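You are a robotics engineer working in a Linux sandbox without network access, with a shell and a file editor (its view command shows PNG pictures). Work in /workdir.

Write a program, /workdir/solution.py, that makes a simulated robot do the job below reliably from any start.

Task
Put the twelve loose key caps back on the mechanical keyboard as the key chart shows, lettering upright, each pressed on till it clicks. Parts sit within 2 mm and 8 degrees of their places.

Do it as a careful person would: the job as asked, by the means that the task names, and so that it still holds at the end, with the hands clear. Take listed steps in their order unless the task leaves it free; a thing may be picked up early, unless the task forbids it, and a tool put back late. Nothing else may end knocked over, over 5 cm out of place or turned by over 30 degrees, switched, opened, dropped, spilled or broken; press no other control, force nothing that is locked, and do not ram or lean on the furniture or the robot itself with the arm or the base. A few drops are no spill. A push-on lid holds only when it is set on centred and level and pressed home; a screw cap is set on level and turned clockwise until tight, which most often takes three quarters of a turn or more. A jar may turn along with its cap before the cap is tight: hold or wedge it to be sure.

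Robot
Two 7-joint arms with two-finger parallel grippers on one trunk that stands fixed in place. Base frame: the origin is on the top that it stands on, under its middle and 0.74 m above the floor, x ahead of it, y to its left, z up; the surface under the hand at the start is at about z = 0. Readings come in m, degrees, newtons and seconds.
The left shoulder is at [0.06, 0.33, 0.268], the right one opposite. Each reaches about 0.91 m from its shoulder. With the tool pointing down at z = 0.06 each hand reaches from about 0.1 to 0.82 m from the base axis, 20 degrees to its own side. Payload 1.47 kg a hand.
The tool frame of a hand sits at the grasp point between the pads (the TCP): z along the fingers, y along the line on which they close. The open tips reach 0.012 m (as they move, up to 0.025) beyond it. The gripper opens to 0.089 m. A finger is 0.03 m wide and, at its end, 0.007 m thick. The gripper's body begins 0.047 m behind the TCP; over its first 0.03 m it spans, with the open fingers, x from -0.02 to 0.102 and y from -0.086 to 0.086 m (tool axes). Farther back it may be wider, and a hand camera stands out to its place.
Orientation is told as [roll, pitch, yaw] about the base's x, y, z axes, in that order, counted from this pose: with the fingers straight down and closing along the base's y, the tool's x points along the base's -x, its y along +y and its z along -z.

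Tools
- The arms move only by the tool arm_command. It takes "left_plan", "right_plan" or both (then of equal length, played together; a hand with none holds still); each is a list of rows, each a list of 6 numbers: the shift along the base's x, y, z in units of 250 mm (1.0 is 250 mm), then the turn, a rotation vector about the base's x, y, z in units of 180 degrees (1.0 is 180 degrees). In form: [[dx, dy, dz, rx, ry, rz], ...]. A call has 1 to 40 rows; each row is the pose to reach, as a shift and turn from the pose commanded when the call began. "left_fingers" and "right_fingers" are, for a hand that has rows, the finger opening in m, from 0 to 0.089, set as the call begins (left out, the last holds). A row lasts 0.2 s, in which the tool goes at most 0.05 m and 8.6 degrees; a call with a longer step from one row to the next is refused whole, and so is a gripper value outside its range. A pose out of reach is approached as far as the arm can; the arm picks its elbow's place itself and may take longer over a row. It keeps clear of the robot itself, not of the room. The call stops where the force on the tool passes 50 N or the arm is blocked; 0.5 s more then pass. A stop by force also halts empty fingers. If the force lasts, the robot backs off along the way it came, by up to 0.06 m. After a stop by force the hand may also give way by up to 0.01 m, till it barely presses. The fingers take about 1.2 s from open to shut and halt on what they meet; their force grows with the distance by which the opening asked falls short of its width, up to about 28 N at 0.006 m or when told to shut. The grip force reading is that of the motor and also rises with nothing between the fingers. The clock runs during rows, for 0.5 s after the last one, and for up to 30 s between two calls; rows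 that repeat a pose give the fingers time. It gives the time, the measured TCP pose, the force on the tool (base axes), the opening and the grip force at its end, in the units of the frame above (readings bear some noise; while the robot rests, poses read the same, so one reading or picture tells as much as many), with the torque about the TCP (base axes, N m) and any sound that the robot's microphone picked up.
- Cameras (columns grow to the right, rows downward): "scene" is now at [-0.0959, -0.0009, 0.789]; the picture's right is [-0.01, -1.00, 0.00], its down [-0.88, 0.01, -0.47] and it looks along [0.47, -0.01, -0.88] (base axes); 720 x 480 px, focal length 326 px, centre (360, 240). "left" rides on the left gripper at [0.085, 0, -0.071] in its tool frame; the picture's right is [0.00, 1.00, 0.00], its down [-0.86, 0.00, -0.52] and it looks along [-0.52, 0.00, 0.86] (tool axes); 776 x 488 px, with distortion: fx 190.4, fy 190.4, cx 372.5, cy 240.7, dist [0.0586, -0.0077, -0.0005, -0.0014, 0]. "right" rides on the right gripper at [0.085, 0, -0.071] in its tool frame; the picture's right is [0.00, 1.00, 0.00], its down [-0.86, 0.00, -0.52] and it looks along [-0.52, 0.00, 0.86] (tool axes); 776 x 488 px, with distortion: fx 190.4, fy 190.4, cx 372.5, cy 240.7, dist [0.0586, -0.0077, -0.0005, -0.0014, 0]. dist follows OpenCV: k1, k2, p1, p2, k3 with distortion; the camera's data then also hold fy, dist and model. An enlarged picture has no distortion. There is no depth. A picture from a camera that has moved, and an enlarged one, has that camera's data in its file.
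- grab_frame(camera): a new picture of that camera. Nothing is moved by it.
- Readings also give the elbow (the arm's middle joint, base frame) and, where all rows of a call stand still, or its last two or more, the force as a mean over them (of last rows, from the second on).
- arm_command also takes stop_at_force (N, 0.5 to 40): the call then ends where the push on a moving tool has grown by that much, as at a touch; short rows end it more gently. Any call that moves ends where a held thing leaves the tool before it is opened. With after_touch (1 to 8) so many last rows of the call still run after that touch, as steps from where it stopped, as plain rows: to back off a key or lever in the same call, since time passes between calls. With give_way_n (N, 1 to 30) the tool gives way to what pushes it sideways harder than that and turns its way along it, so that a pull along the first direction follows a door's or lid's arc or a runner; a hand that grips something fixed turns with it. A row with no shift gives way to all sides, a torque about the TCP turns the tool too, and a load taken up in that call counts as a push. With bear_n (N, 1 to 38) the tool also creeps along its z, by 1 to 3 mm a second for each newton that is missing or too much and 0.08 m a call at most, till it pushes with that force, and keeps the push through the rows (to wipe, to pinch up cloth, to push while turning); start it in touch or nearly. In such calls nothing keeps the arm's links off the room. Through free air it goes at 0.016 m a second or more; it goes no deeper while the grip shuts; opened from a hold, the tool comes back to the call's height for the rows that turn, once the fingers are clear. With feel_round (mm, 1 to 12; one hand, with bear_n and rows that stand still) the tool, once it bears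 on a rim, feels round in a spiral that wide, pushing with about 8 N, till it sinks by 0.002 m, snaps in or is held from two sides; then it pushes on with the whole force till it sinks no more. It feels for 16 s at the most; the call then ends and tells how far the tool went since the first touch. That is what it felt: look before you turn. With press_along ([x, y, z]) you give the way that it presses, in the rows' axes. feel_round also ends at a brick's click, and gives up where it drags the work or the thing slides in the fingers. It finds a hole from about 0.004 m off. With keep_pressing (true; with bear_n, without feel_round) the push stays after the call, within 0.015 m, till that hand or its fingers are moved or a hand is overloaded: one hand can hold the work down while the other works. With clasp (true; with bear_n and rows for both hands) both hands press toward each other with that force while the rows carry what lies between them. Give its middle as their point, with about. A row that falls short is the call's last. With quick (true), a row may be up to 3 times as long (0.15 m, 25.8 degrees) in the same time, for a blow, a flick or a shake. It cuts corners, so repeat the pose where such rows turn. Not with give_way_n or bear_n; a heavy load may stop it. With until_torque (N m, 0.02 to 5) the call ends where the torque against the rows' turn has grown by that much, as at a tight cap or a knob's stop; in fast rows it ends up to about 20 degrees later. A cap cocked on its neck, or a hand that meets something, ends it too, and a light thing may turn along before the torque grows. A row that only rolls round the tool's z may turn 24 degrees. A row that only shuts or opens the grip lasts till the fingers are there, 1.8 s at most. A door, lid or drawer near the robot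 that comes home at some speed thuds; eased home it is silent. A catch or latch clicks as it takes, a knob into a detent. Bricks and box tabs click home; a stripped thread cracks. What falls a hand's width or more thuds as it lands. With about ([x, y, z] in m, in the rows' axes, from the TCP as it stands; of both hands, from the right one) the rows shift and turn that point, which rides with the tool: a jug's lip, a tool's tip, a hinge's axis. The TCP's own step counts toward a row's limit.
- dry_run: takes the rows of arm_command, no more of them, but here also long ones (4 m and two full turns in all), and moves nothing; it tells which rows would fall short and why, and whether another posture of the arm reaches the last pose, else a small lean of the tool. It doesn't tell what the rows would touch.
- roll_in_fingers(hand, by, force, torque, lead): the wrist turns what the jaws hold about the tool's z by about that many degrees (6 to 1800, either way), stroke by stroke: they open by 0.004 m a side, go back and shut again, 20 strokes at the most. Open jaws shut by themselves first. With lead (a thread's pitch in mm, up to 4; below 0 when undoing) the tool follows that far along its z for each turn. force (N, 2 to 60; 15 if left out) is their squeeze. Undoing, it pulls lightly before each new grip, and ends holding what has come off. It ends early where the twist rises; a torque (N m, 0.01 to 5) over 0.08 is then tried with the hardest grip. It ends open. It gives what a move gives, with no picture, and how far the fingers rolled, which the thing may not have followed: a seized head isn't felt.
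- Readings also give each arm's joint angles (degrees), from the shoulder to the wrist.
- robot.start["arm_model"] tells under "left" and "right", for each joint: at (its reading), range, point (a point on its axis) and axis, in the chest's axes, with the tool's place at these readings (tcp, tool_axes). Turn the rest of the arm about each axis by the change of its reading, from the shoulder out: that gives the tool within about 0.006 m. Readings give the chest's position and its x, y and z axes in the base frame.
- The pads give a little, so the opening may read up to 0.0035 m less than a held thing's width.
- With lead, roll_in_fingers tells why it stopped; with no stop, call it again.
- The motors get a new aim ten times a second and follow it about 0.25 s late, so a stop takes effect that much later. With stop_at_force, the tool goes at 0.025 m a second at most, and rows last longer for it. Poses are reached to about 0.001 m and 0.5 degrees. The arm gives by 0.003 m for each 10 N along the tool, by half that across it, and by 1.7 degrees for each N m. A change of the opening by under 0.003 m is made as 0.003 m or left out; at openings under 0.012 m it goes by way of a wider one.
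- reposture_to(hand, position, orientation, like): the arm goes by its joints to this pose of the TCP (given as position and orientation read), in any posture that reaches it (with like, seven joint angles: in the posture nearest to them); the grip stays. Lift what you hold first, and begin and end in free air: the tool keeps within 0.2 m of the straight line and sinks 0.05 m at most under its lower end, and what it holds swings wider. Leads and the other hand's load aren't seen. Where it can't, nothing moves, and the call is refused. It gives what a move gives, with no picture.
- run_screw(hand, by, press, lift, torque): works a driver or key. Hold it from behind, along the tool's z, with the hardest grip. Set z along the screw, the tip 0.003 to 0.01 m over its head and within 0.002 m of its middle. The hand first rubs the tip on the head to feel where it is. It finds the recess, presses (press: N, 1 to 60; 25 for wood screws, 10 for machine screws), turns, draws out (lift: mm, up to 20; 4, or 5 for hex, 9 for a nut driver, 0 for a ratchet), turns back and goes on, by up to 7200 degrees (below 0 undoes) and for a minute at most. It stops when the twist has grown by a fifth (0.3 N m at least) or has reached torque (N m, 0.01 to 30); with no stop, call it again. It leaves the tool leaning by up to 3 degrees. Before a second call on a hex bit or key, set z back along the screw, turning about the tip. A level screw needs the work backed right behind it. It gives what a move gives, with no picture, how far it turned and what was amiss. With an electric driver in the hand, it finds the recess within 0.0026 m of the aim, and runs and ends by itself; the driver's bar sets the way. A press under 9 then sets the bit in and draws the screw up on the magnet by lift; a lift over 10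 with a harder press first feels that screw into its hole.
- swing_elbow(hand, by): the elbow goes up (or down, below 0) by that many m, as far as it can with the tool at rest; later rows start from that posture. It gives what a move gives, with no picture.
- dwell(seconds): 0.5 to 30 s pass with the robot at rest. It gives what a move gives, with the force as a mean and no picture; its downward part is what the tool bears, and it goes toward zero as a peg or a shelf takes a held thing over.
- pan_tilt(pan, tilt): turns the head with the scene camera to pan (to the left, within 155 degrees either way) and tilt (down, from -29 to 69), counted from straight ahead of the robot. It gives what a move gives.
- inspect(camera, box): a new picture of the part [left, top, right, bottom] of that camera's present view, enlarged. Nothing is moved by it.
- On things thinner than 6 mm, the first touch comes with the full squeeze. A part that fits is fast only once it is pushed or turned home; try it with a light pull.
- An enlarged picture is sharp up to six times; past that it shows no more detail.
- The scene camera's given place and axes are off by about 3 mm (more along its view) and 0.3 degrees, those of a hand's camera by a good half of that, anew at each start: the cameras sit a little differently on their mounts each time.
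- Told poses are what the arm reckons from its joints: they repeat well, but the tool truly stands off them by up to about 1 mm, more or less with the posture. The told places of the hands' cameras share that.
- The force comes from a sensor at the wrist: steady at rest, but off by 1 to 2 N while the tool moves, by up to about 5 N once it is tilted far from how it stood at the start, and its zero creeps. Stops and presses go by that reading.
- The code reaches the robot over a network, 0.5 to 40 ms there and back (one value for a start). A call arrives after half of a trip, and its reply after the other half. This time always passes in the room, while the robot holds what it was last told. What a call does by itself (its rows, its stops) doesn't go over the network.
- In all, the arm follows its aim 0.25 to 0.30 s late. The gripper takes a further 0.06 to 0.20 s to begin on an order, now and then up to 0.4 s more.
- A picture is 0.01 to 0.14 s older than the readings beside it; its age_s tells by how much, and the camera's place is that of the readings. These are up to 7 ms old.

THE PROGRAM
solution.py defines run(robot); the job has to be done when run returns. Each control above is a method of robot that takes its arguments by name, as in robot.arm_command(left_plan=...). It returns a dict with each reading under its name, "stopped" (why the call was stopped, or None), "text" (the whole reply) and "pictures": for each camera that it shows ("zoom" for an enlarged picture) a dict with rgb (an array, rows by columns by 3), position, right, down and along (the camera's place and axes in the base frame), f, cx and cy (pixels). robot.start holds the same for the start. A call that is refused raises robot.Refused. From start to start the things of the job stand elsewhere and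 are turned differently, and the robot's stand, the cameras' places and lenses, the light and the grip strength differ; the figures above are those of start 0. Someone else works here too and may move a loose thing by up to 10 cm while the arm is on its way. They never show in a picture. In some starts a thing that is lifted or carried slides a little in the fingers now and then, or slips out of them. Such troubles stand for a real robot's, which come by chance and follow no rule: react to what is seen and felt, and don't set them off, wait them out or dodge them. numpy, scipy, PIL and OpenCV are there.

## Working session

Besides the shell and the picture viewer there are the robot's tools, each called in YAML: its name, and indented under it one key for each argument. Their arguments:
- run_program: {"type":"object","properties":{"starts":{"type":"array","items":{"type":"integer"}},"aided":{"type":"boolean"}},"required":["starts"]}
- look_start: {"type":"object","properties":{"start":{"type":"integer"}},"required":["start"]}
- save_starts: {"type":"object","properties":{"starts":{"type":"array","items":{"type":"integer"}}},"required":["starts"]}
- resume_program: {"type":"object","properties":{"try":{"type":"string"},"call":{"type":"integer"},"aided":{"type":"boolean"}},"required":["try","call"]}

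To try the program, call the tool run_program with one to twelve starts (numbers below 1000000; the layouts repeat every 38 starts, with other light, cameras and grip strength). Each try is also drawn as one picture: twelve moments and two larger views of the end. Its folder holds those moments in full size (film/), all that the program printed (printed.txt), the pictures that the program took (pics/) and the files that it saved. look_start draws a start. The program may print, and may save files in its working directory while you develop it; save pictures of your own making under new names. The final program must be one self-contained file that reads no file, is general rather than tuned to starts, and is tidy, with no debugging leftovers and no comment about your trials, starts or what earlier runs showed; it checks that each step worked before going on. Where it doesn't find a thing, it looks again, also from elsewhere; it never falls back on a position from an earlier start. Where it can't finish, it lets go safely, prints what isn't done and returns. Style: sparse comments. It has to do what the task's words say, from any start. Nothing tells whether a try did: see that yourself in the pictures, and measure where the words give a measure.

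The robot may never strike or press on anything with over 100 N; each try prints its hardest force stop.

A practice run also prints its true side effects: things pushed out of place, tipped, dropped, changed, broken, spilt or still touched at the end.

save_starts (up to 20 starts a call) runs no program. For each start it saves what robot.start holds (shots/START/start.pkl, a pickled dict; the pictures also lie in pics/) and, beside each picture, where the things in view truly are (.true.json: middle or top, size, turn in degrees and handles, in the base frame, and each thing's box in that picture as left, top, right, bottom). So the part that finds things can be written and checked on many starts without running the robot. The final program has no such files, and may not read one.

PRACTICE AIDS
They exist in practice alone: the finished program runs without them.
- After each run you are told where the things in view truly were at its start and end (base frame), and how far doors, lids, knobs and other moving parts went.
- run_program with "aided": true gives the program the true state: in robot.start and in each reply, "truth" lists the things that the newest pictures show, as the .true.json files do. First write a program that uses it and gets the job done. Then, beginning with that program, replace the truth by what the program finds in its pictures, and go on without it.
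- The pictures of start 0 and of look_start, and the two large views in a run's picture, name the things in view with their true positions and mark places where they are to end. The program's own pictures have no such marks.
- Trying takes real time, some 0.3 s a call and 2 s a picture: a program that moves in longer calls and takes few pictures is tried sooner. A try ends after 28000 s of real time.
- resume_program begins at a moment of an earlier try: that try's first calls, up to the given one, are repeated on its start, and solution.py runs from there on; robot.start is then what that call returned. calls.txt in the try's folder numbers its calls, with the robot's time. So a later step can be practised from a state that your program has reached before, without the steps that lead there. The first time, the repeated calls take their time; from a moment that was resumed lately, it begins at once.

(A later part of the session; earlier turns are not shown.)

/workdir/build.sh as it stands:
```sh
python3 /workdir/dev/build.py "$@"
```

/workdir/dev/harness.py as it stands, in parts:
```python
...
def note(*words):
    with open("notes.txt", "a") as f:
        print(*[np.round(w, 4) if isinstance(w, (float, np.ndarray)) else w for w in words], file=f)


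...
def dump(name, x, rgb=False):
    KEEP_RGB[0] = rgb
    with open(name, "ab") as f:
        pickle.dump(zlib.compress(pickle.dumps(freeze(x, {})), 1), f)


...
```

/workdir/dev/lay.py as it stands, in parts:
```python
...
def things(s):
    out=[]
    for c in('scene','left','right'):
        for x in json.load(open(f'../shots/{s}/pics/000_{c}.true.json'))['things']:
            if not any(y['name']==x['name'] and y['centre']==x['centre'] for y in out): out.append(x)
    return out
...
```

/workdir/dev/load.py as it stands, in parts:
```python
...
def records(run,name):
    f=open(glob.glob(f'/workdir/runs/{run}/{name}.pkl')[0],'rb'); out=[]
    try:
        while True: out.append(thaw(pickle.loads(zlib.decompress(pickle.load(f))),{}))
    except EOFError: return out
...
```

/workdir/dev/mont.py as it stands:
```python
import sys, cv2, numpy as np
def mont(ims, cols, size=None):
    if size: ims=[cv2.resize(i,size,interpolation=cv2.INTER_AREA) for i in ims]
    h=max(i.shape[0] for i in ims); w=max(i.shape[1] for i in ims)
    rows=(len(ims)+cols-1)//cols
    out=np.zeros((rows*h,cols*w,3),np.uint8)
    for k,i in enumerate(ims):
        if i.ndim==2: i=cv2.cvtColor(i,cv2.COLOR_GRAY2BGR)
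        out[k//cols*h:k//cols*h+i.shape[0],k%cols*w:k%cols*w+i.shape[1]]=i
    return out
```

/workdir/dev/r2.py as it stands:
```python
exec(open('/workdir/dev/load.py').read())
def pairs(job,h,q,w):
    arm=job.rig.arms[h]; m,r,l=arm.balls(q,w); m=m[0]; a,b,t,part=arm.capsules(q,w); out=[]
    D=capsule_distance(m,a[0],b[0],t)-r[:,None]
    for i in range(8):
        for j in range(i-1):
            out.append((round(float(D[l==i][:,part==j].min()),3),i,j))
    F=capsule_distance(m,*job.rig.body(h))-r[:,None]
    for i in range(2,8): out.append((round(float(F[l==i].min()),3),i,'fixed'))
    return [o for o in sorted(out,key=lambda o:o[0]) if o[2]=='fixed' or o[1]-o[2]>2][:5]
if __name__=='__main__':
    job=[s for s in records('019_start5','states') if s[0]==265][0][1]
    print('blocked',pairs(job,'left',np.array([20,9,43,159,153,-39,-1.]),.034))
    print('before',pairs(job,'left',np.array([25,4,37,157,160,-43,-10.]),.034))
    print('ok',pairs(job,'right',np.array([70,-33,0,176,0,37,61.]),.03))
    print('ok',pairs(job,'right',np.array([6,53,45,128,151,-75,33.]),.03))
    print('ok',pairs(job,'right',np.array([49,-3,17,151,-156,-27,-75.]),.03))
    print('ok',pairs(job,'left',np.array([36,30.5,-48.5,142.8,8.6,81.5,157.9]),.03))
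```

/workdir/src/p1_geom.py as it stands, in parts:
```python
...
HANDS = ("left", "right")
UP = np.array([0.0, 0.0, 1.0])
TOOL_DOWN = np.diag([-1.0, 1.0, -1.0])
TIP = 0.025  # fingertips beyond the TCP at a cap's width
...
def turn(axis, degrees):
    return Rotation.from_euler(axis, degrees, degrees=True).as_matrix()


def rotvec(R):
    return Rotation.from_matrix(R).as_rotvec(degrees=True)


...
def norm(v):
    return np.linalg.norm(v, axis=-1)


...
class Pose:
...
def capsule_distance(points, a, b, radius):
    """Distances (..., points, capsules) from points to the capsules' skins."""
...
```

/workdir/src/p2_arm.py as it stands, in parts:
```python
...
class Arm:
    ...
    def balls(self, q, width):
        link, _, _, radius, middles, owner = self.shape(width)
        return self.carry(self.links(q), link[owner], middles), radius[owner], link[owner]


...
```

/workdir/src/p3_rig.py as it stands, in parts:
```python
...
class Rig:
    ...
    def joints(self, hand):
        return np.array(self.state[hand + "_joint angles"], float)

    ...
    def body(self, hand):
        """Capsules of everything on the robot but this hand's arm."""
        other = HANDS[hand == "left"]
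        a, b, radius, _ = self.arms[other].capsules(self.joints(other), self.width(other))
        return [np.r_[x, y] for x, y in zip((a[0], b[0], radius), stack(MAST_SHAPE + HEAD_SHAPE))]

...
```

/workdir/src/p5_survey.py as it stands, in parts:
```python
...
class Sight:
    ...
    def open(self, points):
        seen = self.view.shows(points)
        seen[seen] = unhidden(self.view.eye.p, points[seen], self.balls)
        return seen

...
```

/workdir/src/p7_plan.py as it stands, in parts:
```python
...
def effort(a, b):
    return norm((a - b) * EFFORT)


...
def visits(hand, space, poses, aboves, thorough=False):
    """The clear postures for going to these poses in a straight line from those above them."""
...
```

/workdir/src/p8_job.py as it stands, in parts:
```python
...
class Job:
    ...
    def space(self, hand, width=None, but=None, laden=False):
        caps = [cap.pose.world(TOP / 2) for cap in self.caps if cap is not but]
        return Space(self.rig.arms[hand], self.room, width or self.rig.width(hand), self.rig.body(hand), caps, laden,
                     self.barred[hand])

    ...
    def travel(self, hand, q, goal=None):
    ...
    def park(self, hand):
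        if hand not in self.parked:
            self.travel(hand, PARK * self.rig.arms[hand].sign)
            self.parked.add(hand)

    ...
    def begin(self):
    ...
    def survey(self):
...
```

```bash
cd /workdir; tail -32 runs/024_start5/notes.txt | head -22 | cut -c1-200; tail -22 runs/024_start5/moves.txt | cut -c1-230; grep -n -A12 "F7 \[" runs/024_start5/notes.txt | head -24| cut -c1-200
```

```text
  gripped 0.016 27.9 [-0.5  0.  -0.2]
  in hand 1 0.971 p [-0.3 -0.2 30.3] r 0.1 w 0.016
@ 136 t 120.5
  travel right 1 1 off 2.3 t 123.0
  row [1] [ 1.  -0.1  0. ] -0.2 -89.82
  in hand 1 0.977 p [-0.3 -0.2 30.3] r -0.1 w 0.016
  seat 1 nb [] rubbed 0 nudge [0. 0.] True
  push True 8.6:0 7.5:-0 5.8:0 4.7:0 3.2:2 3.2:4 3.2:6 -0.2:5 xy [-0.3 -0.5] F [-0.6 -2.8  4.6] 0.016
  on slot 1 0.991 [ 0.  -0.4 -0. ] 0.5
@ 159 t 142.6
F11 [ 0.1444 -0.2837  0.    ] -145 Grip(side=180, lean=54, skew=15, offset=0) right [  6.  53.  45. 128. 151. -75.  33.] 145 0.0216
  travel right 2 3 off 0.8 t 151.4
  examine 11 0.987 0.158 [-1.1 -0.1  0. ] 0.0
  gripped 0.0173 27.6 [ 0.3 -0.2  0.2]
  in hand 11 0.958 p [-14.3   0.7  29.6] r 5.0 w 0.0173
TROUBLE the right hand falls short
@ 175 t 161.0 back off
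TROUBLE no clear way for the right arm
@ 176 t 163.1 back off
TROUBLE no clear way for the right arm
@ 177 t 166.8 back off
TROUBLE no clear way for the right arm
153 136.6 arm r [ 0.  -0.2 -1.5] at [0.2359 0.1777 0.0575] [  0.1  -0.2 -89.5] F [-0.1 -2.3  4.4] w 0.016 [ 68  26   2 112  -2  42 -18]  
154 137.8 arm r [-0.  -0.2 -1.5] at [0.2359 0.1777 0.0575] [  0.1  -0.2 -89.5] F [-0.4 -3.3  6.3] w 0.016 [ 68  26   2 112  -2  42 -18]  
155 138.9 arm r [-0.1 -0.3 -1.5] at [0.235  0.1767 0.0541] [  0.1  -0.1 -89.5] F [-0.4 -2.8  4.5] w 0.016 [ 68  26   3 113  -2  41 -18] snap 
156 139.7 arm r [-0.6 -0.3  1.9] at [0.235  0.1766 0.0541] [  0.1  -0.1 -89.5] F [ 0.3 -0.4  0.9] w 0.016 [ 68  26   3 113  -2  41 -18]  
157 141.0 arm r [0. 0. 0.] at [0.235  0.1766 0.0541] [  0.1  -0.1 -89.5] F [ 0.  -0.1  0.1] w 0.024 [ 68  26   3 113  -2  41 -18]  
158 142.6 arm r [ 0.3  0.5 40.2] at [0.235  0.1773 0.0946] [  0.1  -0.1 -89.5] F [-0.3 -0.3 -0.1] w 0.024 [ 68  22   3 111  -2  47 -18]  
160 144.4 arm r [0. 0. 0.] at [0.235  0.177  0.0947] [  0.1  -0.1 -89.5] F [-0.3 -0.4 -0.2] w 0.0339 [ 68  22   3 111  -2  47 -18]  
161 147.4 rep r  at [0.4494 0.265  0.3135] [-57.5  31.5 165.7] F [ 0.4 -0.1  1.3] w 0.0339 [ 40  24  30 101  68 -16 -19]  
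162 149.6 rep r  at [ 0.3713 -0.0311  0.2845] [-13.2   8.6  98.7] F [ 0.5  0.  -0.1] w 0.0339 [ 11  26  60  90 141 -80 -23]  
163 151.4 rep r  at [ 0.1749 -0.2482  0.0529] [ 0.1 53.9 49.8] F [-0.4 -0.9 -0.7] w 0.0339 [  7  52  45 129 151 -74  32]  
167 152.8 arm r [-15.7 -17.4 -16.5] at [ 0.1598 -0.2652  0.0359] [ 0.1 54.  49.8] F [-0.3 -0.3 -0.6] w 0.0339 [  7  53  43 132 149 -70  33]  
168 153.8 arm r [-0.3  0.6 -0. ] at [ 0.1589 -0.2641  0.0359] [ 0.1 53.9 49.8] F [-0.2 -0.3 -1. ] w 0.0339 [  7  53  43 132 149 -70  33]  
169 154.7 arm r [ 0.6 -0.5 -0. ] at [ 0.1599 -0.2641  0.0357] [ 0.1 53.9 49.8] F [-0.1 -0.5 -1. ] w 0.0339 [  7  53  43 132 149 -70  33]  
170 155.7 arm r [-0.4 -0.5  0.2] at [ 0.1598 -0.2651  0.0357] [-0.5 54.3 49.3] F [-0.2 -0.4 -1.1] w 0.0339 [  7  54  43 132 149 -70  34]  
171 156.8 arm r [-6.3 -7.4 -7.1] at [ 0.1529 -0.2724  0.0289] [-0.5 54.3 49.3] F [-0.2 -0.2 -1.2] w 0.0339 [  8  54  42 134 148 -68  34]  
172 157.8 arm r [ 0.4  0.4 -0.1] at [ 0.1536 -0.2722  0.029 ] [ 0.1 53.9 49.8] F [-0.3 -0.5 -1.1] w 0.0339 [  7  54  42 134 148 -68  34]  
173 159.9 arm r [0. 0. 0.] at [ 0.1536 -0.2722  0.029 ] [ 0.1 53.9 49.8] F [-0.3 -0.4 -1.1] w 0.0173 [  7  54  42 134 148 -68  34]  
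175 161.0 arm r [-0.4 -0.   9.9] at [ 0.1535 -0.2726  0.0331] [ 0.1 53.9 49.8] F [-0.3 -0.5 -1.2] w 0.0173 [  7  53  42 134 149 -68  34]  
176 163.1 arm r [20.9 24.6 23.6] at [ 0.1742 -0.2468  0.0565] [ 0.1 53.9 49.8] F [-0.1 -0.6 -1. ] w 0.0173 [  7  52  45 129 152 -74  32]  
177 166.8 arm r [20.7 25.8 23.4] at [ 0.1947 -0.2214  0.0801] [ 0.1 53.9 49.8] F [ 0.  -0.5 -0.9] w 0.0173 [  8  51  47 123 154 -80  30]  
178 170.4 arm r [20.5 25.4 23.6] at [ 0.2155 -0.1959  0.1041] [ 0.1 53.9 49.8] F [-0.3 -0.2 -1.3] w 0.0173 [  9  51  48 116 156 -86  29]  
179 173.9 arm r [20.8 25.5 24. ] at [ 0.2361 -0.1706  0.1276] [ 0.1 53.9 49.8] F [-0.2 -0.5 -0.7] w 0.0173 [ 11  52  49 109 157 -92  28]  
8:F7 [ 0.3234 -0.0412  0.    ] -109 Grip(side=0, lean=0, skew=0, offset=-0.0) right [ 16.   2.  32. 145.  -2.  34. -22.] 12 0.1222
9-  travel right 2 2 off 3.3 t 19.5
10-  mount right [ 85.7815  -0.8112 -70.2495] 0.875
11-  examine 7 0.987 0.198 [-1.   0.9  0. ] -0.0
12-  gripped 0.0 22.4 [ 0.2  0.3 -0.3]
13-  in hand w 0.0
14-TROUBLE F7 is not between the fingers
15-@ 35 t 30.0 back off
16-  travel right 2 2 off 0.7 t 37.9
17-survey 0.7716 [0.1766 0.0483 0.    ] -89.9378 0.9632 [(1, 0.99), (2, 0.99), (3, 0.98), (4, 0.99), (5, 0.99), (6, 0.97), (7, 1.0), (8, 0.99), (9, 0.99), (10, 0.97), (11, 0.97), (12, 0.97)]
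18-@ 50 t 37.9
19:F7 [0.3083 0.0203 0.    ] -115 Grip(side=0, lean=0, skew=0, offset=-0.0) right [ 23.   9.  31. 137.  -8.  36.  -5.] 0 0.1445
20-  travel right 2 2 off 1.8 t 43.9
21-  mount right [ 86.4123  -0.8771 -70.7974] 0.9
22-  examine 7 0.988 0.100 [-1.1  1.2  0. ] 0.1
23-  gripped 0.016 28.5 [ 0.3 -0.1 -0.2]
24-  in hand 7 0.967 p [-0.2  0.  30.3] r -0.0 w 0.016
25-@ 61 t 51.0
26-  travel right 2 2 off 6.0 t 52.9
27-  row [2, 3, 4, 5, 6, 7] [ 4.6  2.3 -0.5] -0.5 -89.8
28-  row [2, 3, 4, 5, 6, 7] [ 0.1 -0.   0.2] -0.3 -89.79
29-  in hand 7 0.971 p [-0.3  0.1 30.3] r -0.1 w 0.016
30-  seat 7 nb [] rubbed 0 nudge [0. 0.] True
31-  push True 9.2:0 6.7:-0 5.7:-0 4.8:-0 3.5:-0 1.3:0 1.1:3 0.9:5 0.0:9 xy [-0.2  0.1] F [-2.6 -3.6  9.3] 0.016
```

```bash
cd /workdir; grep -n -B3 -A3 "TROUBLE" runs/024_start8/notes.txt | cut -c1-220 | head -70
```

```text
11-  gripped 0.0163 25.2 [-0.4 -0.6 -0.4]
12-  in hand 11 0.986 p [-0.7 -0.1 30.1] r 0.5 w 0.0163
13-  DROP at [ 0.2935 -0.1944  0.0809] 0.0 stopped in row 3 (left hand): the held thing left the tool; the commanded pose is now the measured one None
14:TROUBLE F11 slipped out of the fingers
15-@ 38 t 30.6 back off
16-  travel left 2 3 off 1.7 t 40.4
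17-survey 0.8169 [0.2298 0.0495 0.    ] -89.8937 0.9662 [(0, 0.0), (0, 0.0), (1, 1.0), (2, 0.98), (3, 1.0), (4, 1.0), (5, 1.01), (6, 0.99), (7, 1.01), (8, 1.01), (9, 0.99), (10, 0.97), (11, 0.97), (12, 0.97)]
--
96-@ 292 t 284.3
97-F1 [0.1805 0.305  0.    ] -109 Grip(side=180, lean=24, skew=-15, offset=0) left [  15.    6.  -44.  155. -158.  -44.    8.] 76 0.0327
98-  travel left 3 3 off 3.9 t 293.0
99:TROUBLE the left hand cannot go on from there
100-@ 297 t 293.0 back off
101-  travel left 2 4 off 0.8 t 303.8
102-survey 0.7549 [0.2274 0.0498 0.    ] -89.799 0.9678 [(0, 0.0), (0, 0.0), (1, 1.0), (3, 1.0), (4, 1.0), (5, 1.01), (8, 1.01), (9, 0.99)]
--
123-  SPLIT @ 360 1 right [73.0, 34.0, 1.0, 94.0, -0.0, 52.0, 110.0] [79.0, 44.0, 0.0, 79.0, -0.0, 57.0, 98.0]
124-  SPLIT @ 360 0 right [73.0, 34.0, 1.0, 94.0, -0.0, 52.0, 110.0] [76.0, 39.0, 0.0, 87.0, -0.0, 54.0, 104.0]
125-  SPLIT @ 361 0 right [76.0, 39.0, 0.0, 87.0, -0.0, 55.0, 105.0] [79.0, 44.0, 0.0, 79.0, -0.0, 57.0, 98.0]
126:TROUBLE the right arm finds no way
127-@ 361 t 353.1 back off
128-  travel right 1 2 off 0.6 t 360.1
129-survey 0.7432 [0.2273 0.0497 0.    ] -89.8096 0.9673 [(0, 0.0), (0, 0.0), (1, 1.0), (3, 1.0), (4, 1.0), (5, 1.01), (8, 1.01)]
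--
153-@ 430 t 417.9
154-F5 [-0.0427 -0.0662  0.    ] 140 Grip(side=90, lean=54, skew=0, offset=0) left [130.  58. -24.  70.   1. 106. 156.] 193 0.0136
155-  travel right 2 2 off 1.7 t 421.1
156:TROUBLE no clear way for the left arm
157-@ 432 t 421.1 back off
158-survey 0.7352 [0.2274 0.0497 0.    ] -89.7909 0.9672 [(0, 0.0), (0, 0.0), (3, 1.0), (4, 1.0), (5, 1.01), (8, 1.01)]
159-@ 441 t 421.1
--
194-  on slot 4 0.988 [ 0.2 -0.2  0. ] -0.0
195-@ 539 t 526.4
196-F5 [-0.0427 -0.0662  0.    ] 140 Grip(side=90, lean=54, skew=0, offset=0) left [142.  66. -46.  70.  16. 108. 145.] 193 0.0136
197:TROUBLE no clear way for the left arm
198-@ 540 t 528.1 back off
199-  travel left 1 1 off 0.3 t 536.2
200-survey 0.7291 [0.2273 0.05   0.    ] -89.7441 0.9682 [(0, 0.0), (0, 0.0), (5, 1.01), (8, 1.01)]
201-@ 550 t 536.2
202-F5 [-0.0427 -0.0662  0.    ] 140 Grip(side=90, lean=54, skew=0, offset=0) right [-137.    3.  -66.  162.  -61.   58.  160.] 202 0.0136
203:TROUBLE no clear way for the right arm
204-@ 551 t 540.1 back off
205-survey 0.7289 [0.2273 0.05   0.    ] -89.7448 0.9681 [(0, 0.0), (0, 0.0), (5, 1.01), (8, 1.01)]
206-@ 558 t 540.1
207-F5 [-0.0427 -0.0662  0.    ] 140 Grip(side=90, lean=54, skew=0, offset=0) right [139.  40.  31. 147. 109. -71.  11.] 193 0.0136
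208:TROUBLE no clear way for the right arm
209-@ 558 t 540.1 back off
210-survey 0.7293 [0.2273 0.0499 0.    ] -89.7413 0.9675 [(0, 0.0), (0, 0.0), (5, 1.01), (8, 1.01)]
211-@ 565 t 540.1
212-F5 [-0.0427 -0.0662  0.    ] 140 Grip(side=90, lean=64, skew=0, offset=0) right [-135.   24.  -56.  158.  -46.   53.  159.] 179 0.0183
213:TROUBLE no clear way for the right arm
214-@ 565 t 540.1 back off
215-survey 0.7285 [0.2273 0.05   0.    ] -89.7391 0.9683 [(0, 0.0), (0, 0.0), (5, 1.01), (8, 1.01)]
216-@ 572 t 540.1
217-F5 [-0.0427 -0.0662  0.    ] 140 Grip(side=90, lean=54, skew=0, offset=0) right [-156.   42.  -34.  140.  145.  -41.  -24.] 193 0.0136
218:TROUBLE no clear way for the right arm
219-@ 572 t 540.1 back off
```

View /workdir/runs/024_start34/film.png

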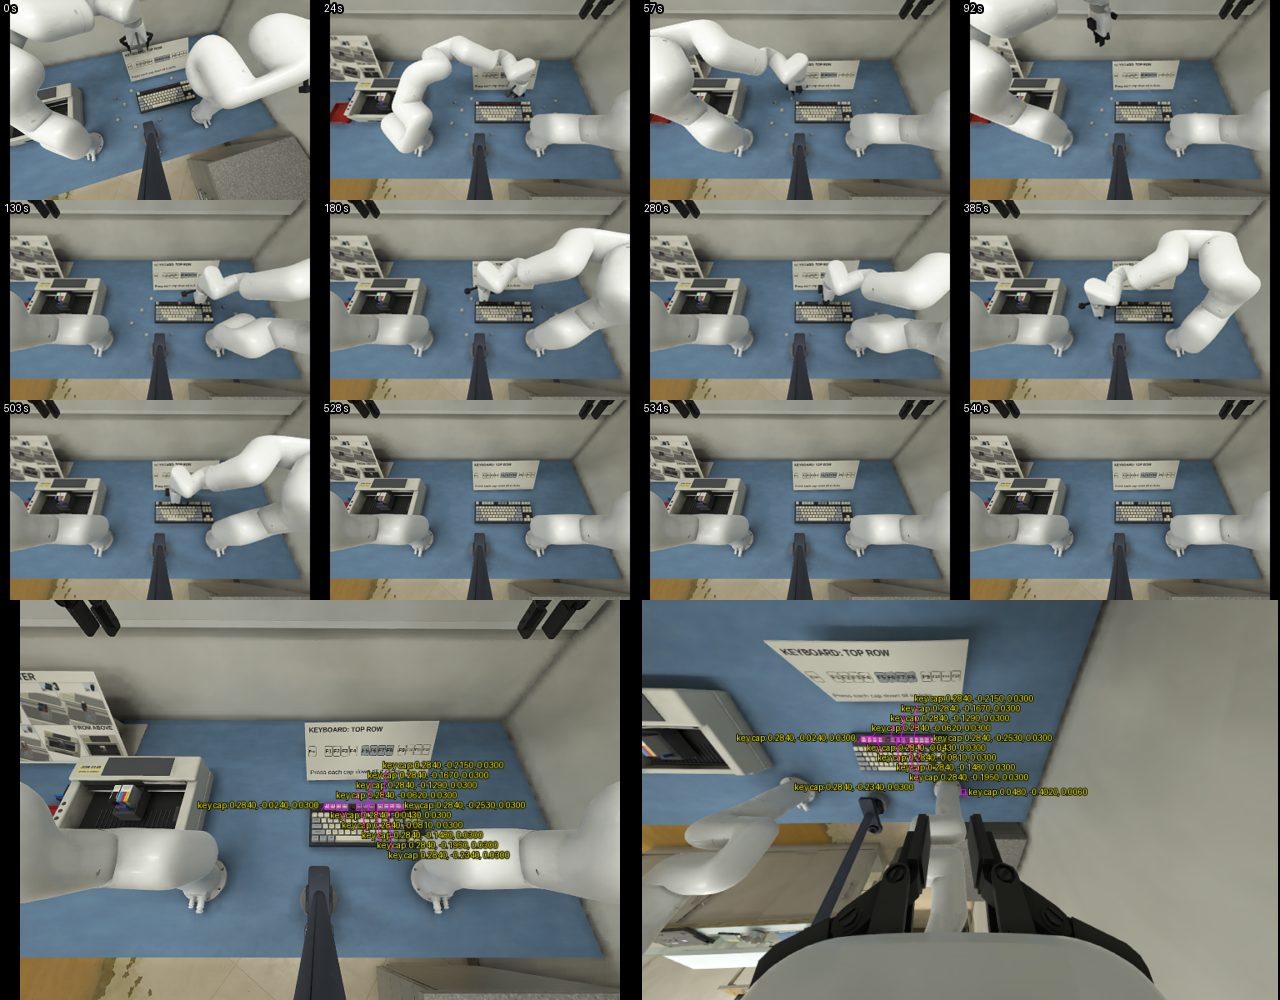

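```bash
cd /workdir; cat dev/truthlib.py | head -40; cat > dev/n1.py <<'E'
exec(open('/workdir/dev/load.py').read())
from truthlib import *
E
cat dev/lay.py | head -30
```

```text
import pickle,time
np.set_printoptions(precision=4,suppress=True,linewidth=200)
def down(yaw): return turn('z',yaw)@TOOL_DOWN
class Exp:
    def __init__(s,robot,T):
        s.rig=Rig(robot); s.robot=robot; s.room=Room(); s.log=[]
        s.caps=[Pose.flat(*t['centre'][:2],t['yaw']) for t in T if t['name']=='key cap']
        for t in T:
            if t['name']=='mechanical keyboard': s.room.keyboard=Pose.flat(*t['centre'][:2],t['yaw'])
            if t['name']=='key chart': s.room.chart=Pose.flat(*t['centre'][:2],t['yaw'])
        k=s.room.keyboard.p
        s.room.walls=[(np.array([1.,0]),k[0]+.465),(np.array([0,-1.]),-k[1]+.59)]
        c=s.room.cells()
        s.room.clutter=np.maximum(box_distance(c,[k[0]-.12,k[1]+.52,-1],[k[0]+.4,k[1]+1,1]),0)
    def space(s,h,w=None,skip=None):
        return Space(s.rig.arms[h],s.room,w or s.rig.width(h),s.rig.body(h),[c.p+UP*.006 for c in s.caps if c is not skip])
    def travel(s,h,q,goal=None):
        t0=time.time(); r=s.space(h).route(s.rig.joints(h),q)
        if r is None: print('no route',h,s.rig.joints(h),q); return False
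        t1=time.time()
        for i,n in enumerate(r):
            try: st=s.rig.reposture(h,n,goal if goal is not None and i==len(r)-1 else s.rig.arms[h].tool(n))
            except Trouble as e: print(e,n); return False
            if st: print('stopped',st); return False
        print('travel',h,len(r),round(t1-t0,1),'off',np.abs(s.rig.joints(h)-q).max().round(1),'t',s.rig.state['t'])
        return True
    def park(s,h): return s.travel(h,np.array([0,0,0,60,0,120,0.])*s.rig.arms[h].sign)
    def goto(s,h,poses,margin=0.02):
        a=s.rig.arms[h]; q,ix=a.postures(poses)
        if not len(q): return None
        r,b=s.space(h).clearances(q); ok=(r>0.003)&(b>margin)
        if not ok.any(): return None
        j=np.where(ok,norm(q-s.rig.joints(h)),1e9).argmin()
        return ix[j] if s.travel(h,q[j],poses[ix[j]]) else None
    def keep(s,tag,h,v):
        s.log.append(dict(tag=tag,hand=h,rgb=v.rgb,eye=(v.eye.p,v.eye.R),focal=v.focal,centre=v.centre,lens=v.lens,tool=(s.rig.pose(h).p,s.rig.pose(h).R) if h in HANDS else None,width=s.rig.width(h) if h in HANDS else None))
    def save(s): pickle.dump(s.log,open('log.pkl','wb'))
import json,pickle,numpy as np,cv2
from mont import mont
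def things(s):
    out=[]
    for c in('scene','left','right'):
        for x in json.load(open(f'../shots/{s}/pics/000_{c}.true.json'))['things']:
            if not any(y['name']==x['name'] and y['centre']==x['centre'] for y in out): out.append(x)
    return out
if __name__=='__main__':
    ims=[]
    for s in range(38):
        t=things(s); st=pickle.load(open(f'../shots/{s}/start.pkl','rb'))
        im=np.full((210,390,3),255,np.uint8)
        P=lambda x,y:(int(165-y*250),int(175-x*250))
        for y in(.33,-.33): cv2.circle(im,P(.06,y),int(.063*250),(128,128,128),1)
        cv2.circle(im,P(-0.02,0),10,(0,0,0),1)
        for x in t:
            if x['name']=='key cap': cv2.circle(im,P(*x['centre'][:2]),2,(0,0,255),-1)
            else:
                a=np.radians(x['yaw']);R=np.array([[np.cos(a),-np.sin(a)],[np.sin(a),np.cos(a)]])
                c=[P(*(np.array(x['centre'][:2])+R@(np.array(x['size'][:2])*k/2))) for k in([1,1],[1,-1],[-1,-1],[-1,1])]
                cv2.polylines(im,[np.array(c)],True,(255,0,0),1)
        for h in('left','right'): cv2.drawMarker(im,P(*st[h+'_position'][:2]),(0,160,0),0,8)
        cv2.putText(im,f"{s} n={sum(x['name']=='key cap' for x in t)}",(5,15),0,.5,(0,0,0),1); cv2.rectangle(im,(0,0),(389,209),(0,0,0))
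        ims.append(im)
        print(s,[(x['centre'][:2],x['yaw']) for x in t if x['name']=='mechanical keyboard'],st['left_position'],st['left_orientation'],st['right_position'],st['right_orientation'],st['head pan, tilt'],st['pictures']['scene']['position'],st['pictures']['scene']['f'],st['pictures']['left']['f'],st['pictures']['right']['f'])
    cv2.imwrite('lay.png',mont(ims,5))
```

```bash
cd /workdir/dev; cat > n1.py <<'E'
from lay import *
for s in range(38):
    t=things(s); out=[]; n=0
    kb=[x['centre'][:2] for x in t if x['name']=='mechanical keyboard']
    for x in t:
        if x['name']!='key cap': continue
        n+=1
        p=np.array(x['centre'][:2]); 
        for name,c,lim in (('L',(.06,.33),.135),('R',(.06,-.33),.135),('M',(0,0),.125)):
            d=p-c
            if np.linalg.norm(d)<lim: out.append(f"{name}{np.linalg.norm(d)*1000:.0f}@{np.degrees(np.arctan2(d[1],d[0])):.0f}")
    print(s,n,kb,' '.join(out))
E
python3 n1.py
```

```text
0 12 [[0.18, 0.05]] L122@8 L117@-39 R91@43 R111@94 L130@-151
1 12 [[0.23, -0.05]] L116@-29
2 12 [[0.23, 0.0]] R118@30 L101@-127
3 12 [] 
4 11 [[0.28, -0.3]] 
5 11 [[0.18, 0.05]] L115@-20 R110@111 M92@-70 L109@-129 L78@-105 R96@30
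6 12 [] R126@-34
7 12 [[0.23, 0.05]] R121@114 R133@87 L133@-23 L102@-114
8 12 [[0.23, 0.05]] L126@-11 R134@6 M76@-123 M86@79 L133@19
9 12 [] R121@-4
10 11 [[0.23, 0.05]] R119@72 M97@-35 L122@25
11 12 [[0.28, -0.4]] R98@26
12 11 [[0.23, -0.05]] R113@14 R87@59 L108@-149
13 12 [] R118@-78
14 12 [] R131@111
15 12 [[0.28, -0.3]] R101@-62
16 12 [] 
17 12 [] R132@-29
18 12 [[0.23, 0.05]] M114@0 L107@-64
19 11 [[0.28, -0.3]] R126@49
20 12 [[0.28, -0.3]] 
21 12 [] R114@-117 M105@27
22 11 [[0.28, -0.3]] R111@26
23 11 [[0.23, -0.05]] L113@-37 M113@-7
24 12 [[0.23, -0.05]] R112@91 L124@-39
25 12 [[0.23, 0.05]] L133@18 L94@-10
26 12 [] R103@43
27 11 [[0.23, -0.25]] R115@-74 R88@89
28 11 [[0.23, -0.05]] R119@19 L132@-108
29 12 [] 
30 12 [] R92@-4 R89@65
31 12 [] 
32 12 [[0.23, 0.0]] R125@96 M78@30 L120@-10
33 11 [[0.23, 0.05]] M101@48 M116@-28 M99@86
34 12 [[0.23, -0.15]] M116@41 R73@-99 M116@-38
35 12 [[0.28, -0.3]] R76@-104 R98@73
36 12 [[0.23, -0.15]] L106@-65 R126@78
37 12 [[0.28, -0.3]] M106@-46
```

```bash
cd /workdir; cat > dev/x2.py <<'E'
def tip_pose(centre, az, r, z, lean):
    """lean>0: camera on top (toward the centre); fingers point at the centre"""
    out = turn("z", az) @ [1, 0, 0]
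    R = turn("z", az + (0 if lean >= 0 else 180)) @ TOOL_DOWN @ turn("y", lean)
    if R[:2, 2] @ out[:2] > 0.01:
        R = turn("z", az + (180 if lean >= 0 else 0)) @ TOOL_DOWN @ turn("y", lean)
    corner = np.array([-0.015 * np.sign(R[2, 0]), 0, TIP])
    return Pose(np.r_[centre, 0] + out * r + UP * z - R @ corner, R)


def experiment(job):
    import re
    job.begin(); job.survey()
    rig = job.rig; log = []
    dump("states.pkl", (0, job))
    for hand, centre, az in [("right", (.06, -.33), 0), ("right", (.06, -.33), 60), ("right", (.06, -.33), -100), ("right", (.06, -.33), 110),
                             ("left", (.06, -.33), 70), ("left", (.06, .33), -105), ("right", (.06, .33), -105),
                             ("left", (0, 0), 30), ("left", (0, 0), 80), ("right", (0, 0), -70), ("right", (0, 0), -123)]:
        for lean0, leans in ((45, (15, 30, 45, 60)), (-30, (-10, -22, -35))):
            poses = [tip_pose(centre, az, r, z, lean0) for r in (0.13, 0.17) for z in (0.05, 0.08)]
            job.park(HANDS[hand == "left"])
            vs = sorted(visits(hand, job.space(hand), poses, poses, True), key=lambda v: v.cost + 0.2 * effort(v.q, rig.joints(hand)))
            for v in vs[:3]:
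                try:
                    job.travel(hand, v.q, v.above); break
                except Trouble as e:
                    note("no", e)
            else:
                note("none", hand, centre, az, lean0); continue
            for lean in leans:
                for z in (0.002, 0.03):
                    a, b = tip_pose(centre, az, 0.17, z, lean), tip_pose(centre, az, 0.02, z, lean)
                    aim = rig.aim[hand]
                    rows = [np.r_[(g.p - aim.p) / 0.25, rotvec(g.R @ aim.R.T) / 180].tolist() for g in (a, b)]
                    text = rig.robot.dry_run(**{hand + "_plan": rows})["text"]
                    log.append(dict(hand=hand, centre=centre, az=az, lean=lean, z=z, q=rig.joints(hand), aim=aim, a=a, b=b, text=text))
                    dump("probes.pkl", log[-1])
                    note(hand, centre, az, lean, z, rig.joints(hand).round(), text[:260])
E
sh build.sh exp=x2.py
```

```text
1681 lines
```

run_program:
  starts: [33]
  aided: true

```text
start 33: the program crashed; ended at 69 s after 106 calls; force stops 0; side effects: none; picture: runs/025_start33/film.png
truly, at the start (base frame, m): key cap middle [0.303, 0.304, 0.006], turned -70.0 degrees; key cap middle [0.231, 0.324, 0.006], turned -149.0 degrees; key cap middle [0.244, -0.367, 0.006], turned 84.0 degrees; key cap middle [0.238, -0.229, 0.006], turned -57.0 degrees; key cap middle [0.068, 0.075, 0.006], turned 107.0 degrees; key cap middle [0.232, 0.468, 0.006], turned -76.0 degrees; key cap middle [0.103, -0.054, 0.006], turned 139.0 degrees; key cap middle [0.007, 0.099, 0.006], turned 46.0 degrees; key cap middle [0.358, 0.11, 0.006], turned 161.0 degrees; key cap middle [0.341, -0.249, 0.006], turned -131.0 degrees; key cap middle [0.359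, 0.028, 0.006], turned -72.0 degrees; key chart middle [0.482, 0.069, 0.089], turned -90.0 degrees; mechanical keyboard middle [0.23, 0.05, 0.018], turned -90.0 degrees
truly, at the end (base frame, m): key cap middle [0.303, 0.304, 0.006], turned -70.0 degrees; key cap middle [0.231, 0.324, 0.006], turned -149.0 degrees; key cap middle [0.196, -0.348, 0.006], turned 84.0 degrees; key cap middle [0.238, -0.229, 0.006], turned -57.0 degrees; key cap middle [0.068, 0.075, 0.006], turned 107.0 degrees; key cap middle [0.232, 0.468, 0.006], turned -76.0 degrees; key cap middle [0.103, -0.054, 0.006], turned 139.0 degrees; key cap middle [0.007, 0.099, 0.006], turned 46.0 degrees; key cap middle [0.129, 0.394, 0.006], turned -173.0 degrees; key cap middle [0.358, 0.11, 0.006], turned 161.0 degrees; key cap middle [0.341, -0.249, 0.006], turned -131.0 degrees; key cap middle [0.359, 0.028, 0.006], turned -72.0 degrees; mechanical keyboard middle [0.23, 0.05, 0.018], turned -90.0 degrees; key chart middle [0.482, 0.069, 0.089], turned -90.0 degrees
Traceback (most recent call last):
  File "solution.py", line 1641, in run
    (experiment if "experiment" in globals() else Job.run)(job)
    ~~~~~~~~~~~~~~~~~~~~~~~~~~~~~~~~~~~~~~~~~~~~~~~~~~~~~~^^^^^
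  File "solution.py", line 1664, in experiment
    job.park(HANDS[hand == "left"])
    ~~~~~~~~^^^^^^^^^^^^^^^^^^^^^^^
  File "solution.py", line 1124, in park
    self.travel(hand, PARK * self.rig.arms[hand].sign)
    ~~~~~~~~~~~^^^^^^^^^^^^^^^^^^^^^^^^^^^^^^^^^^^^^^^
  File "solution.py", line 1119, in travel
    self.check(rig.reposture(hand, leg, goal if leg is legs[-1] else None))
    ~~~~~~~~~~^^^^^^^^^^^^^^^^^^^^^^^^^^^^^^^^^^^^^^^^^^^^^^^^^^^^^^^^^^^^^
  File "solution.py", line 1109, in check
    raise Trouble(stopped)
<run_path>.Trouble: stopped (left hand): the arm was blocked; the commanded pose is now the measured one
```

```bash
cd /workdir; cat runs/025_start33/notes.txt | sed 's/hand would fall short//; s/the arm would meet the robot.s body/BODY/g; s/no clear posture reaches the last pose from here/nopost/; s/ degrees//g; s/about the base axes//' | cut -c1-190 | head -70; tail -5 runs/025_start33/moves.txt | cut -c1-250
```

```text
  travel left 1 1 off 0.4 t 8.7
  mount left [ 84.5354  -0.4557 -72.8999] 0.7125
  travel right 1 1 off 2.6 t 12.4
  mount right [ 84.0506  -0.4975 -69.8474] 0.9375
survey 0.8473 [0.231  0.0513 0.    ] -89.8471 0.9654 [(0, 0.0), (1, 0.99), (2, 0.98), (3, 0.97), (4, 0.98), (5, 0.99), (6, 0.97), (7, 1.0), (8, 0.99), (9, 1.01), (10, 0.95), (11, 0.94), (12,
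  travel right 2 2 off 1.3 t 20.2
right (0.06, -0.33) 0 15 0.002 [  51.  -19.  -52.  155.  -10.   83. -168.] right : row 2 (row 2: BODY; short by 0.144 m and 0.0; nopost)
right (0.06, -0.33) 0 15 0.03 [  51.  -19.  -52.  155.  -10.   83. -168.] right : row 2 (row 2: BODY; short by 0.142 m and 0.0; nopost)
right (0.06, -0.33) 0 30 0.002 [  51.  -19.  -52.  155.  -10.   83. -168.] right : row 2 (row 2: BODY; short by 0.105 m and 0.0; nopost)
right (0.06, -0.33) 0 30 0.03 [  51.  -19.  -52.  155.  -10.   83. -168.] right : row 2 (row 2: BODY; short by 0.105 m and 0.0; nopost)
right (0.06, -0.33) 0 45 0.002 [  51.  -19.  -52.  155.  -10.   83. -168.] right : row 2 (row 2: BODY; short by 0.074 m and 0.0; nopost)
right (0.06, -0.33) 0 45 0.03 [  51.  -19.  -52.  155.  -10.   83. -168.] right : row 2 (row 2: BODY; short by 0.084 m and 0.0; nopost)
right (0.06, -0.33) 0 60 0.002 [  51.  -19.  -52.  155.  -10.   83. -168.] right : row 2 (row 2: BODY; short by 0.07 m and 0.0; nopost)
right (0.06, -0.33) 0 60 0.03 [  51.  -19.  -52.  155.  -10.   83. -168.] right : row 2 (row 2: BODY; short by 0.077 m and 0.0; nopost)
  travel right 1 1 off 2.0 t 24.4
right (0.06, -0.33) 0 -10 0.002 [ 22. -18. -23. 161.  -7.  66.   6.] right : row 2 (row 2: joint 4 at its end (1 is at the shoulder); short by 0.129 m and 0.0; nopost)
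right (0.06, -0.33) 0 -10 0.03 [ 22. -18. -23. 161.  -7.  66.   6.] right : row 2 (row 2: joint 2, 4 at its end (1 is at the shoulder); short by 0.106 m and 0.0; nopost)
right (0.06, -0.33) 0 -22 0.002 [ 22. -18. -23. 161.  -7.  66.   6.] right : row 2 (row 2: BODY; short by 0.085 m and 0.0; nopost)
right (0.06, -0.33) 0 -22 0.03 [ 22. -18. -23. 161.  -7.  66.   6.] right : row 2 (row 2: BODY; short by 0.091 m and 0.0; nopost)
right (0.06, -0.33) 0 -35 0.002 [ 22. -18. -23. 161.  -7.  66.   6.] right : row 2 (row 2: BODY; short by 0.078 m and 0.0; nopost)
right (0.06, -0.33) 0 -35 0.03 [ 22. -18. -23. 161.  -7.  66.   6.] right : row 2 (row 2: BODY; short by 0.088 m and 0.0; nopost)
  travel right 1 1 off 4.9 t 28.5
right (0.06, -0.33) 60 15 0.002 [ 117.  -22.  -58.  155.  -13.   84. -165.] right : row 2 (row 2: BODY; short by 0.136 m and 0.0; nopost)
right (0.06, -0.33) 60 15 0.03 [ 117.  -22.  -58.  155.  -13.   84. -165.] right : row 2 (row 2: BODY; short by 0.134 m and 0.0; nopost)
right (0.06, -0.33) 60 30 0.002 [ 117.  -22.  -58.  155.  -13.   84. -165.] right : row 2 (row 2: BODY; short by 0.097 m and 0.0; nopost)
right (0.06, -0.33) 60 30 0.03 [ 117.  -22.  -58.  155.  -13.   84. -165.] right : row 2 (row 2: BODY; short by 0.1 m and 0.0; nopost)
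right (0.06, -0.33) 60 45 0.002 [ 117.  -22.  -58.  155.  -13.   84. -165.] right : row 2 (row 2: BODY; short by 0.067 m and 0.0; nopost)
right (0.06, -0.33) 60 45 0.03 [ 117.  -22.  -58.  155.  -13.   84. -165.] right : row 2 (row 2: BODY; short by 0.078 m and 0.0; nopost)
right (0.06, -0.33) 60 60 0.002 [ 117.  -22.  -58.  155.  -13.   84. -165.] right : row 2 (row 2: BODY; short by 0.064 m and 0.0; nopost)
right (0.06, -0.33) 60 60 0.03 [ 117.  -22.  -58.  155.  -13.   84. -165.] right : row 2 (row 2: BODY; short by 0.072 m and 0.0; nopost)
  travel right 1 1 off 4.5 t 32.8
right (0.06, -0.33) 60 -10 0.002 [105. -24. -47. 161. -16.  68.  15.] right : row 2 (row 2: joint 4 at its end (1 is at the shoulder); short by 0.125 m and 0.0; nopost)
right (0.06, -0.33) 60 -10 0.03 [105. -24. -47. 161. -16.  68.  15.] right : row 2 (row 2: joint 2, 4 at its end (1 is at the shoulder); short by 0.107 m and 0.0; nopost)
right (0.06, -0.33) 60 -22 0.002 [105. -24. -47. 161. -16.  68.  15.] right : row 2 (row 2: BODY; short by 0.08 m and 0.0; nopost)
right (0.06, -0.33) 60 -22 0.03 [105. -24. -47. 161. -16.  68.  15.] right : row 2 (row 2: BODY; short by 0.084 m and 0.0; nopost)
right (0.06, -0.33) 60 -35 0.002 [105. -24. -47. 161. -16.  68.  15.] right : row 2 (row 2: BODY; short by 0.07 m and 0.0; nopost)
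right (0.06, -0.33) 60 -35 0.03 [105. -24. -47. 161. -16.  68.  15.] right : row 2 (row 2: BODY; short by 0.081 m and 0.0; nopost)
none right (0.06, -0.33) -100 45
none right (0.06, -0.33) -100 -30
none right (0.06, -0.33) 110 45
  travel right 2 2 off 4.5 t 35.1
right (0.06, -0.33) 110 -10 0.002 [148. -40. -41. 166. -20.  80.  21.] right : row 2 (row 2: joint 4 at its end (1 is at the shoulder); short by 0.125 m and 0.0; nopost)
right (0.06, -0.33) 110 -10 0.03 [148. -40. -41. 166. -20.  80.  21.] right : row 2 (row 2: joint 2, 4 at its end (1 is at the shoulder); short by 0.107 m and 0.0; nopost)
right (0.06, -0.33) 110 -22 0.002 [148. -40. -41. 166. -20.  80.  21.] right : row 2 (row 2: BODY; short by 0.079 m and 0.0; nopost)
right (0.06, -0.33) 110 -22 0.03 [148. -40. -41. 166. -20.  80.  21.] right : row 2 (row 2: BODY; short by 0.087 m and 0.0; nopost)
right (0.06, -0.33) 110 -35 0.002 [148. -40. -41. 166. -20.  80.  21.] right : row 1, 2 (row 1: BODY; short by 0.04 m and 2.0; nopost)
right (0.06, -0.33) 110 -35 0.03 [148. -40. -41. 166. -20.  80.  21.] right : row 1, 2 (row 1: BODY; short by 0.03 m and 2.0; nopost)
  travel right 3 3 off 0.4 t 40.9
  travel left 2 3 off 1.2 t 47.0
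left (0.06, -0.33) 70 15 0.002 [ 26.  28.  38. 146. -46. -25.  -5.] left : row 2 (row 2: BODY; short by 0.133 m and 0.0; nopost)
left (0.06, -0.33) 70 15 0.03 [ 26.  28.  38. 146. -46. -25.  -5.] left : row 2 (row 2: BODY; short by 0.131 m and 0.0; nopost)
left (0.06, -0.33) 70 30 0.002 [ 26.  28.  38. 146. -46. -25.  -5.] left : row 2 (row 2: BODY; short by 0.094 m and 0.0; nopost)
left (0.06, -0.33) 70 30 0.03 [ 26.  28.  38. 146. -46. -25.  -5.] left : row 2 (row 2: BODY; short by 0.094 m and 0.0; nopost)
left (0.06, -0.33) 70 45 0.002 [ 26.  28.  38. 146. -46. -25.  -5.] left : row 2 (row 2: BODY; short by 0.064 m and 0.0; nopost)
left (0.06, -0.33) 70 45 0.03 [ 26.  28.  38. 146. -46. -25.  -5.] left : row 2 (row 2: BODY; short by 0.075 m and 0.0; nopost)
left (0.06, -0.33) 70 60 0.002 [ 26.  28.  38. 146. -46. -25.  -5.] left : row 2 (row 2: BODY; short by 0.061 m and 0.0; nopost)
left (0.06, -0.33) 70 60 0.03 [ 26.  28.  38. 146. -46. -25.  -5.] left : row 2 (row 2: BODY; short by 0.068 m and 0.0; nopost)
  travel left 2 2 off 3.0 t 50.9
left (0.06, -0.33) 70 -10 0.002 [  59.   26.   12.  114. -140.  -23.  -77.] left : row 2 (row 2: BODY; short by 0.15 m and 0.0; nopost)
left (0.06, -0.33) 70 -10 0.03 [  59.   26.   12.  114. -140.  -23.  -77.] left : row 2 (row 2: BODY; short by 0.15 m and 0.0; nopost)
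left (0.06, -0.33) 70 -22 0.002 [  59.   26.   12.  114. -140.  -23.  -77.] left : row 2 (row 2: BODY; short by 0.084 m and 0.0; nopost)
left (0.06, -0.33) 70 -22 0.03 [  59.   26.   12.  114. -140.  -23.  -77.] left : row 2 (row 2: BODY; short by 0.083 m and 0.0; nopost)
left (0.06, -0.33) 70 -35 0.002 [  59.   26.   12.  114. -140.  -23.  -77.] left : row 2 (row 2: BODY; short by 0.068 m and 0.0; nopost)
left (0.06, -0.33) 70 -35 0.03 [  59.   26.   12.  114. -140.  -23.  -77.] left : row 2 (row 2: BODY; short by 0.077 m and 0.0; nopost)
none left (0.06, 0.33) -105 45
  travel left 2 3 off 0.7 t 57.2
left (0.06, 0.33) -105 -10 0.002 [ 62. -44.  46. 165.  23.  82. -24.] left : row 2 (row 2: BODY; short by 0.127 m and 0.0; nopost)
left (0.06, 0.33) -105 -10 0.03 [ 62. -44.  46. 165.  23.  82. -24.] left : row 2 (row 2: joint 2, 4 at its end (1 is at the shoulder); short by 0.105 m and 0.0; nopost)
left (0.06, 0.33) -105 -22 0.002 [ 62. -44.  46. 165.  23.  82. -24.] left : row 2 (row 2: BODY; short by 0.076 m and 0.0; nopost)
left (0.06, 0.33) -105 -22 0.03 [ 62. -44.  46. 165.  23.  82. -24.] left : row 2 (row 2: BODY; short by 0.084 m and 0.0; nopost)
95 61.6 rep l  at [0.3215 0.3302 0.5744] [   0.2   -0.1 -179.9] F [0.  0.2 0. ] w 0.03 [  0 -20   0  75   0 125   0]  
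96 64.2 rep r  at [ 0.4995 -0.0494  0.3704] [ 26.4 -25.4 -79.3] F [ 0.5  1.1 -0.2] w 0.0304 [ 23  -1  23 103 -36  72 -51]  
97 66.2 rep r  at [0.3538 0.1598 0.2329] [  9.3 -37.6  -3.3] F [-0.1  0.8 -0.5] w 0.0304 [ 35   9  35 116 -54  47 -76]  
98 68.1 rep r  at [0.0267 0.2042 0.1089] [  0.  -30.1  75. ] F [-0.4 -0.5 -0.1] w 0.0304 [  45   18   47  130  -72   20 -101]  
105 69.1 rep r  at [0.1033 0.2019 0.1121] [ -2.3 -31.2  63.1] F [ 1.2 -0.7 -1.3] w 0.0304 [ 43  16  44 130 -72  24 -96]  stopped (left hand): the arm was blocked; the commanded pose is now the measured one
```

```bash
cd /workdir; tail -18 runs/025_start33/notes.txt | sed 's/hand would fall short//; s/the arm would meet the robot.s body/BODY/g; s/no clear posture reaches the last pose from here/nopost/; s/ degrees//g; s/about the base axes//' | cut -c1-190 | tail -11; tail -3 runs/025_start33/calls.txt | cut -c1-400; cat > dev/r3.py <<'E'
exec(open('/workdir/dev/r2.py').read().split("if __name__")[0])
job=records('025_start33','states')[0][1]
for q in ([45,18,47,130,-72,20,-101],[43,16,44,130,-72,24,-96],[35,9,35,116,-54,47,-76]):
    print(pairs(job,'right',np.array(q,float),.03))
q=np.array([43,16,44,130,-72,24,-96.])
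arm=job.rig.arms['right']; m,r,l=arm.balls(q,.03); a,b,t=job.rig.body('right')
D=capsule_distance(m[0],a,b,t)-r[:,None]
for k in np.argsort(D.min(1))[:8]: print(l[k],m[0][k],r[k],D[k].argmin(),D[k].min(),a[D[k].argmin()],b[D[k].argmin()])
E
python3 dev/r3.py
```

```text
left (0.06, 0.33) -105 -35 0.03 [ 62. -44.  46. 165.  23.  82. -24.] left : row 1, 2 (row 1: BODY; short by 0.027 m and 2.0; nopost)
  travel left 2 3 off 0.3 t 61.6
none right (0.06, 0.33) -105 45
  travel right 1 3 off 0.4 t 68.1
right (0.06, 0.33) -105 -10 0.002 [  45.   18.   47.  130.  -72.   20. -101.] right : row 2 (row 2: the arm would meet the other arm; short by 0.121 m and 0.0; nopost)
right (0.06, 0.33) -105 -10 0.03 [  45.   18.   47.  130.  -72.   20. -101.] right : row 2 (row 2: the arm would meet the other arm; short by 0.127 m and 0.0; nopost)
right (0.06, 0.33) -105 -22 0.002 [  45.   18.   47.  130.  -72.   20. -101.] right : row 2 (row 2: the arm would meet the other arm; short by 0.076 m and 0.0; nopost)
right (0.06, 0.33) -105 -22 0.03 [  45.   18.   47.  130.  -72.   20. -101.] right : row 2 (row 2: the arm would meet the other arm; short by 0.084 m and 0.0; nopost)
right (0.06, 0.33) -105 -35 0.002 [  45.   18.   47.  130.  -72.   20. -101.] right : row 1, 2 (row 1: BODY; short by 0.042 m and 2.0; nopost)
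right (0.06, 0.33) -105 -35 0.03 [  45.   18.   47.  130.  -72.   20. -101.] right : row 1, 2 (row 1: BODY; short by 0.029 m and 2.0; nopost)
  SPLIT @ 104 2 right [45.0, 18.0, 47.0, 130.0, -72.0, 20.0, -101.0] [40.0, 13.0, 41.0, 124.0, -63.0, 33.0, -89.0]
103 68.1 s dry_run
104 68.1 s dry_run
105 69.1 s reposture_to
[(0.027, 6, 'fixed'), (0.048, 7, 'fixed'), (0.094, 5, 'fixed'), (0.104, 4, 'fixed'), (0.14, 5, 2)]
[(0.05, 6, 'fixed'), (0.053, 7, 'fixed'), (0.117, 5, 'fixed'), (0.124, 4, 'fixed'), (0.144, 5, 2)]
[(0.16, 3, 0), (0.162, 7, 'fixed'), (0.18, 6, 'fixed'), (0.184, 7, 4), (0.186, 5, 2)]
6 [0.0297 0.0874 0.3209] 0.043 44 0.05046997015487582 [-0.005  0.     0.11 ] [-0.135  0.     0.76 ]
7 [0.0926 0.2316 0.1018] 0.0035 0 0.05298463205277275 [0.0602 0.3299 0.018 ] [0.0602 0.3299 0.208 ]
7 [0.0426 0.0966 0.1362] 0.022 43 0.05388414896739752 [-0.08   0.013  0.098] [0.06  0.013 0.098]
7 [0.0847 0.2248 0.1128] 0.007 0 0.053959992084664433 [0.0602 0.3299 0.018 ] [0.0602 0.3299 0.208 ]
7 [0.0894 0.2252 0.0975] 0.0035 0 0.05817735629863689 [0.0602 0.3299 0.018 ] [0.0602 0.3299 0.208 ]
7 [0.0822 0.2197 0.1093] 0.007 0 0.05841893216272074 [0.0602 0.3299 0.018 ] [0.0602 0.3299 0.208 ]
7 [0.0814 0.2189 0.1239] 0.007 0 0.058988163468924194 [0.0602 0.3299 0.018 ] [0.0602 0.3299 0.208 ]
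6 [0.0622 0.0668 0.32  ] 0.043 44 0.061220632581278314 [-0.005  0.     0.11 ] [-0.135  0.     0.76 ]
```

```bash
cd /workdir; ls runs/025_start33/film; python3 -c "
import cv2,glob
f=sorted(glob.glob('runs/025_start33/film/*'))
im=cv2.imread('runs/025_start33/film.png'); cv2.imwrite('/tmp/a.png',im[600:,:])"
```

```text
00_0s.png
01_1s.png
02_1s.png
03_13s.png
04_19s.png
05_24s.png
06_33s.png
07_39s.png
08_45s.png
09_57s.png
10_64s.png
11_69s.png
```

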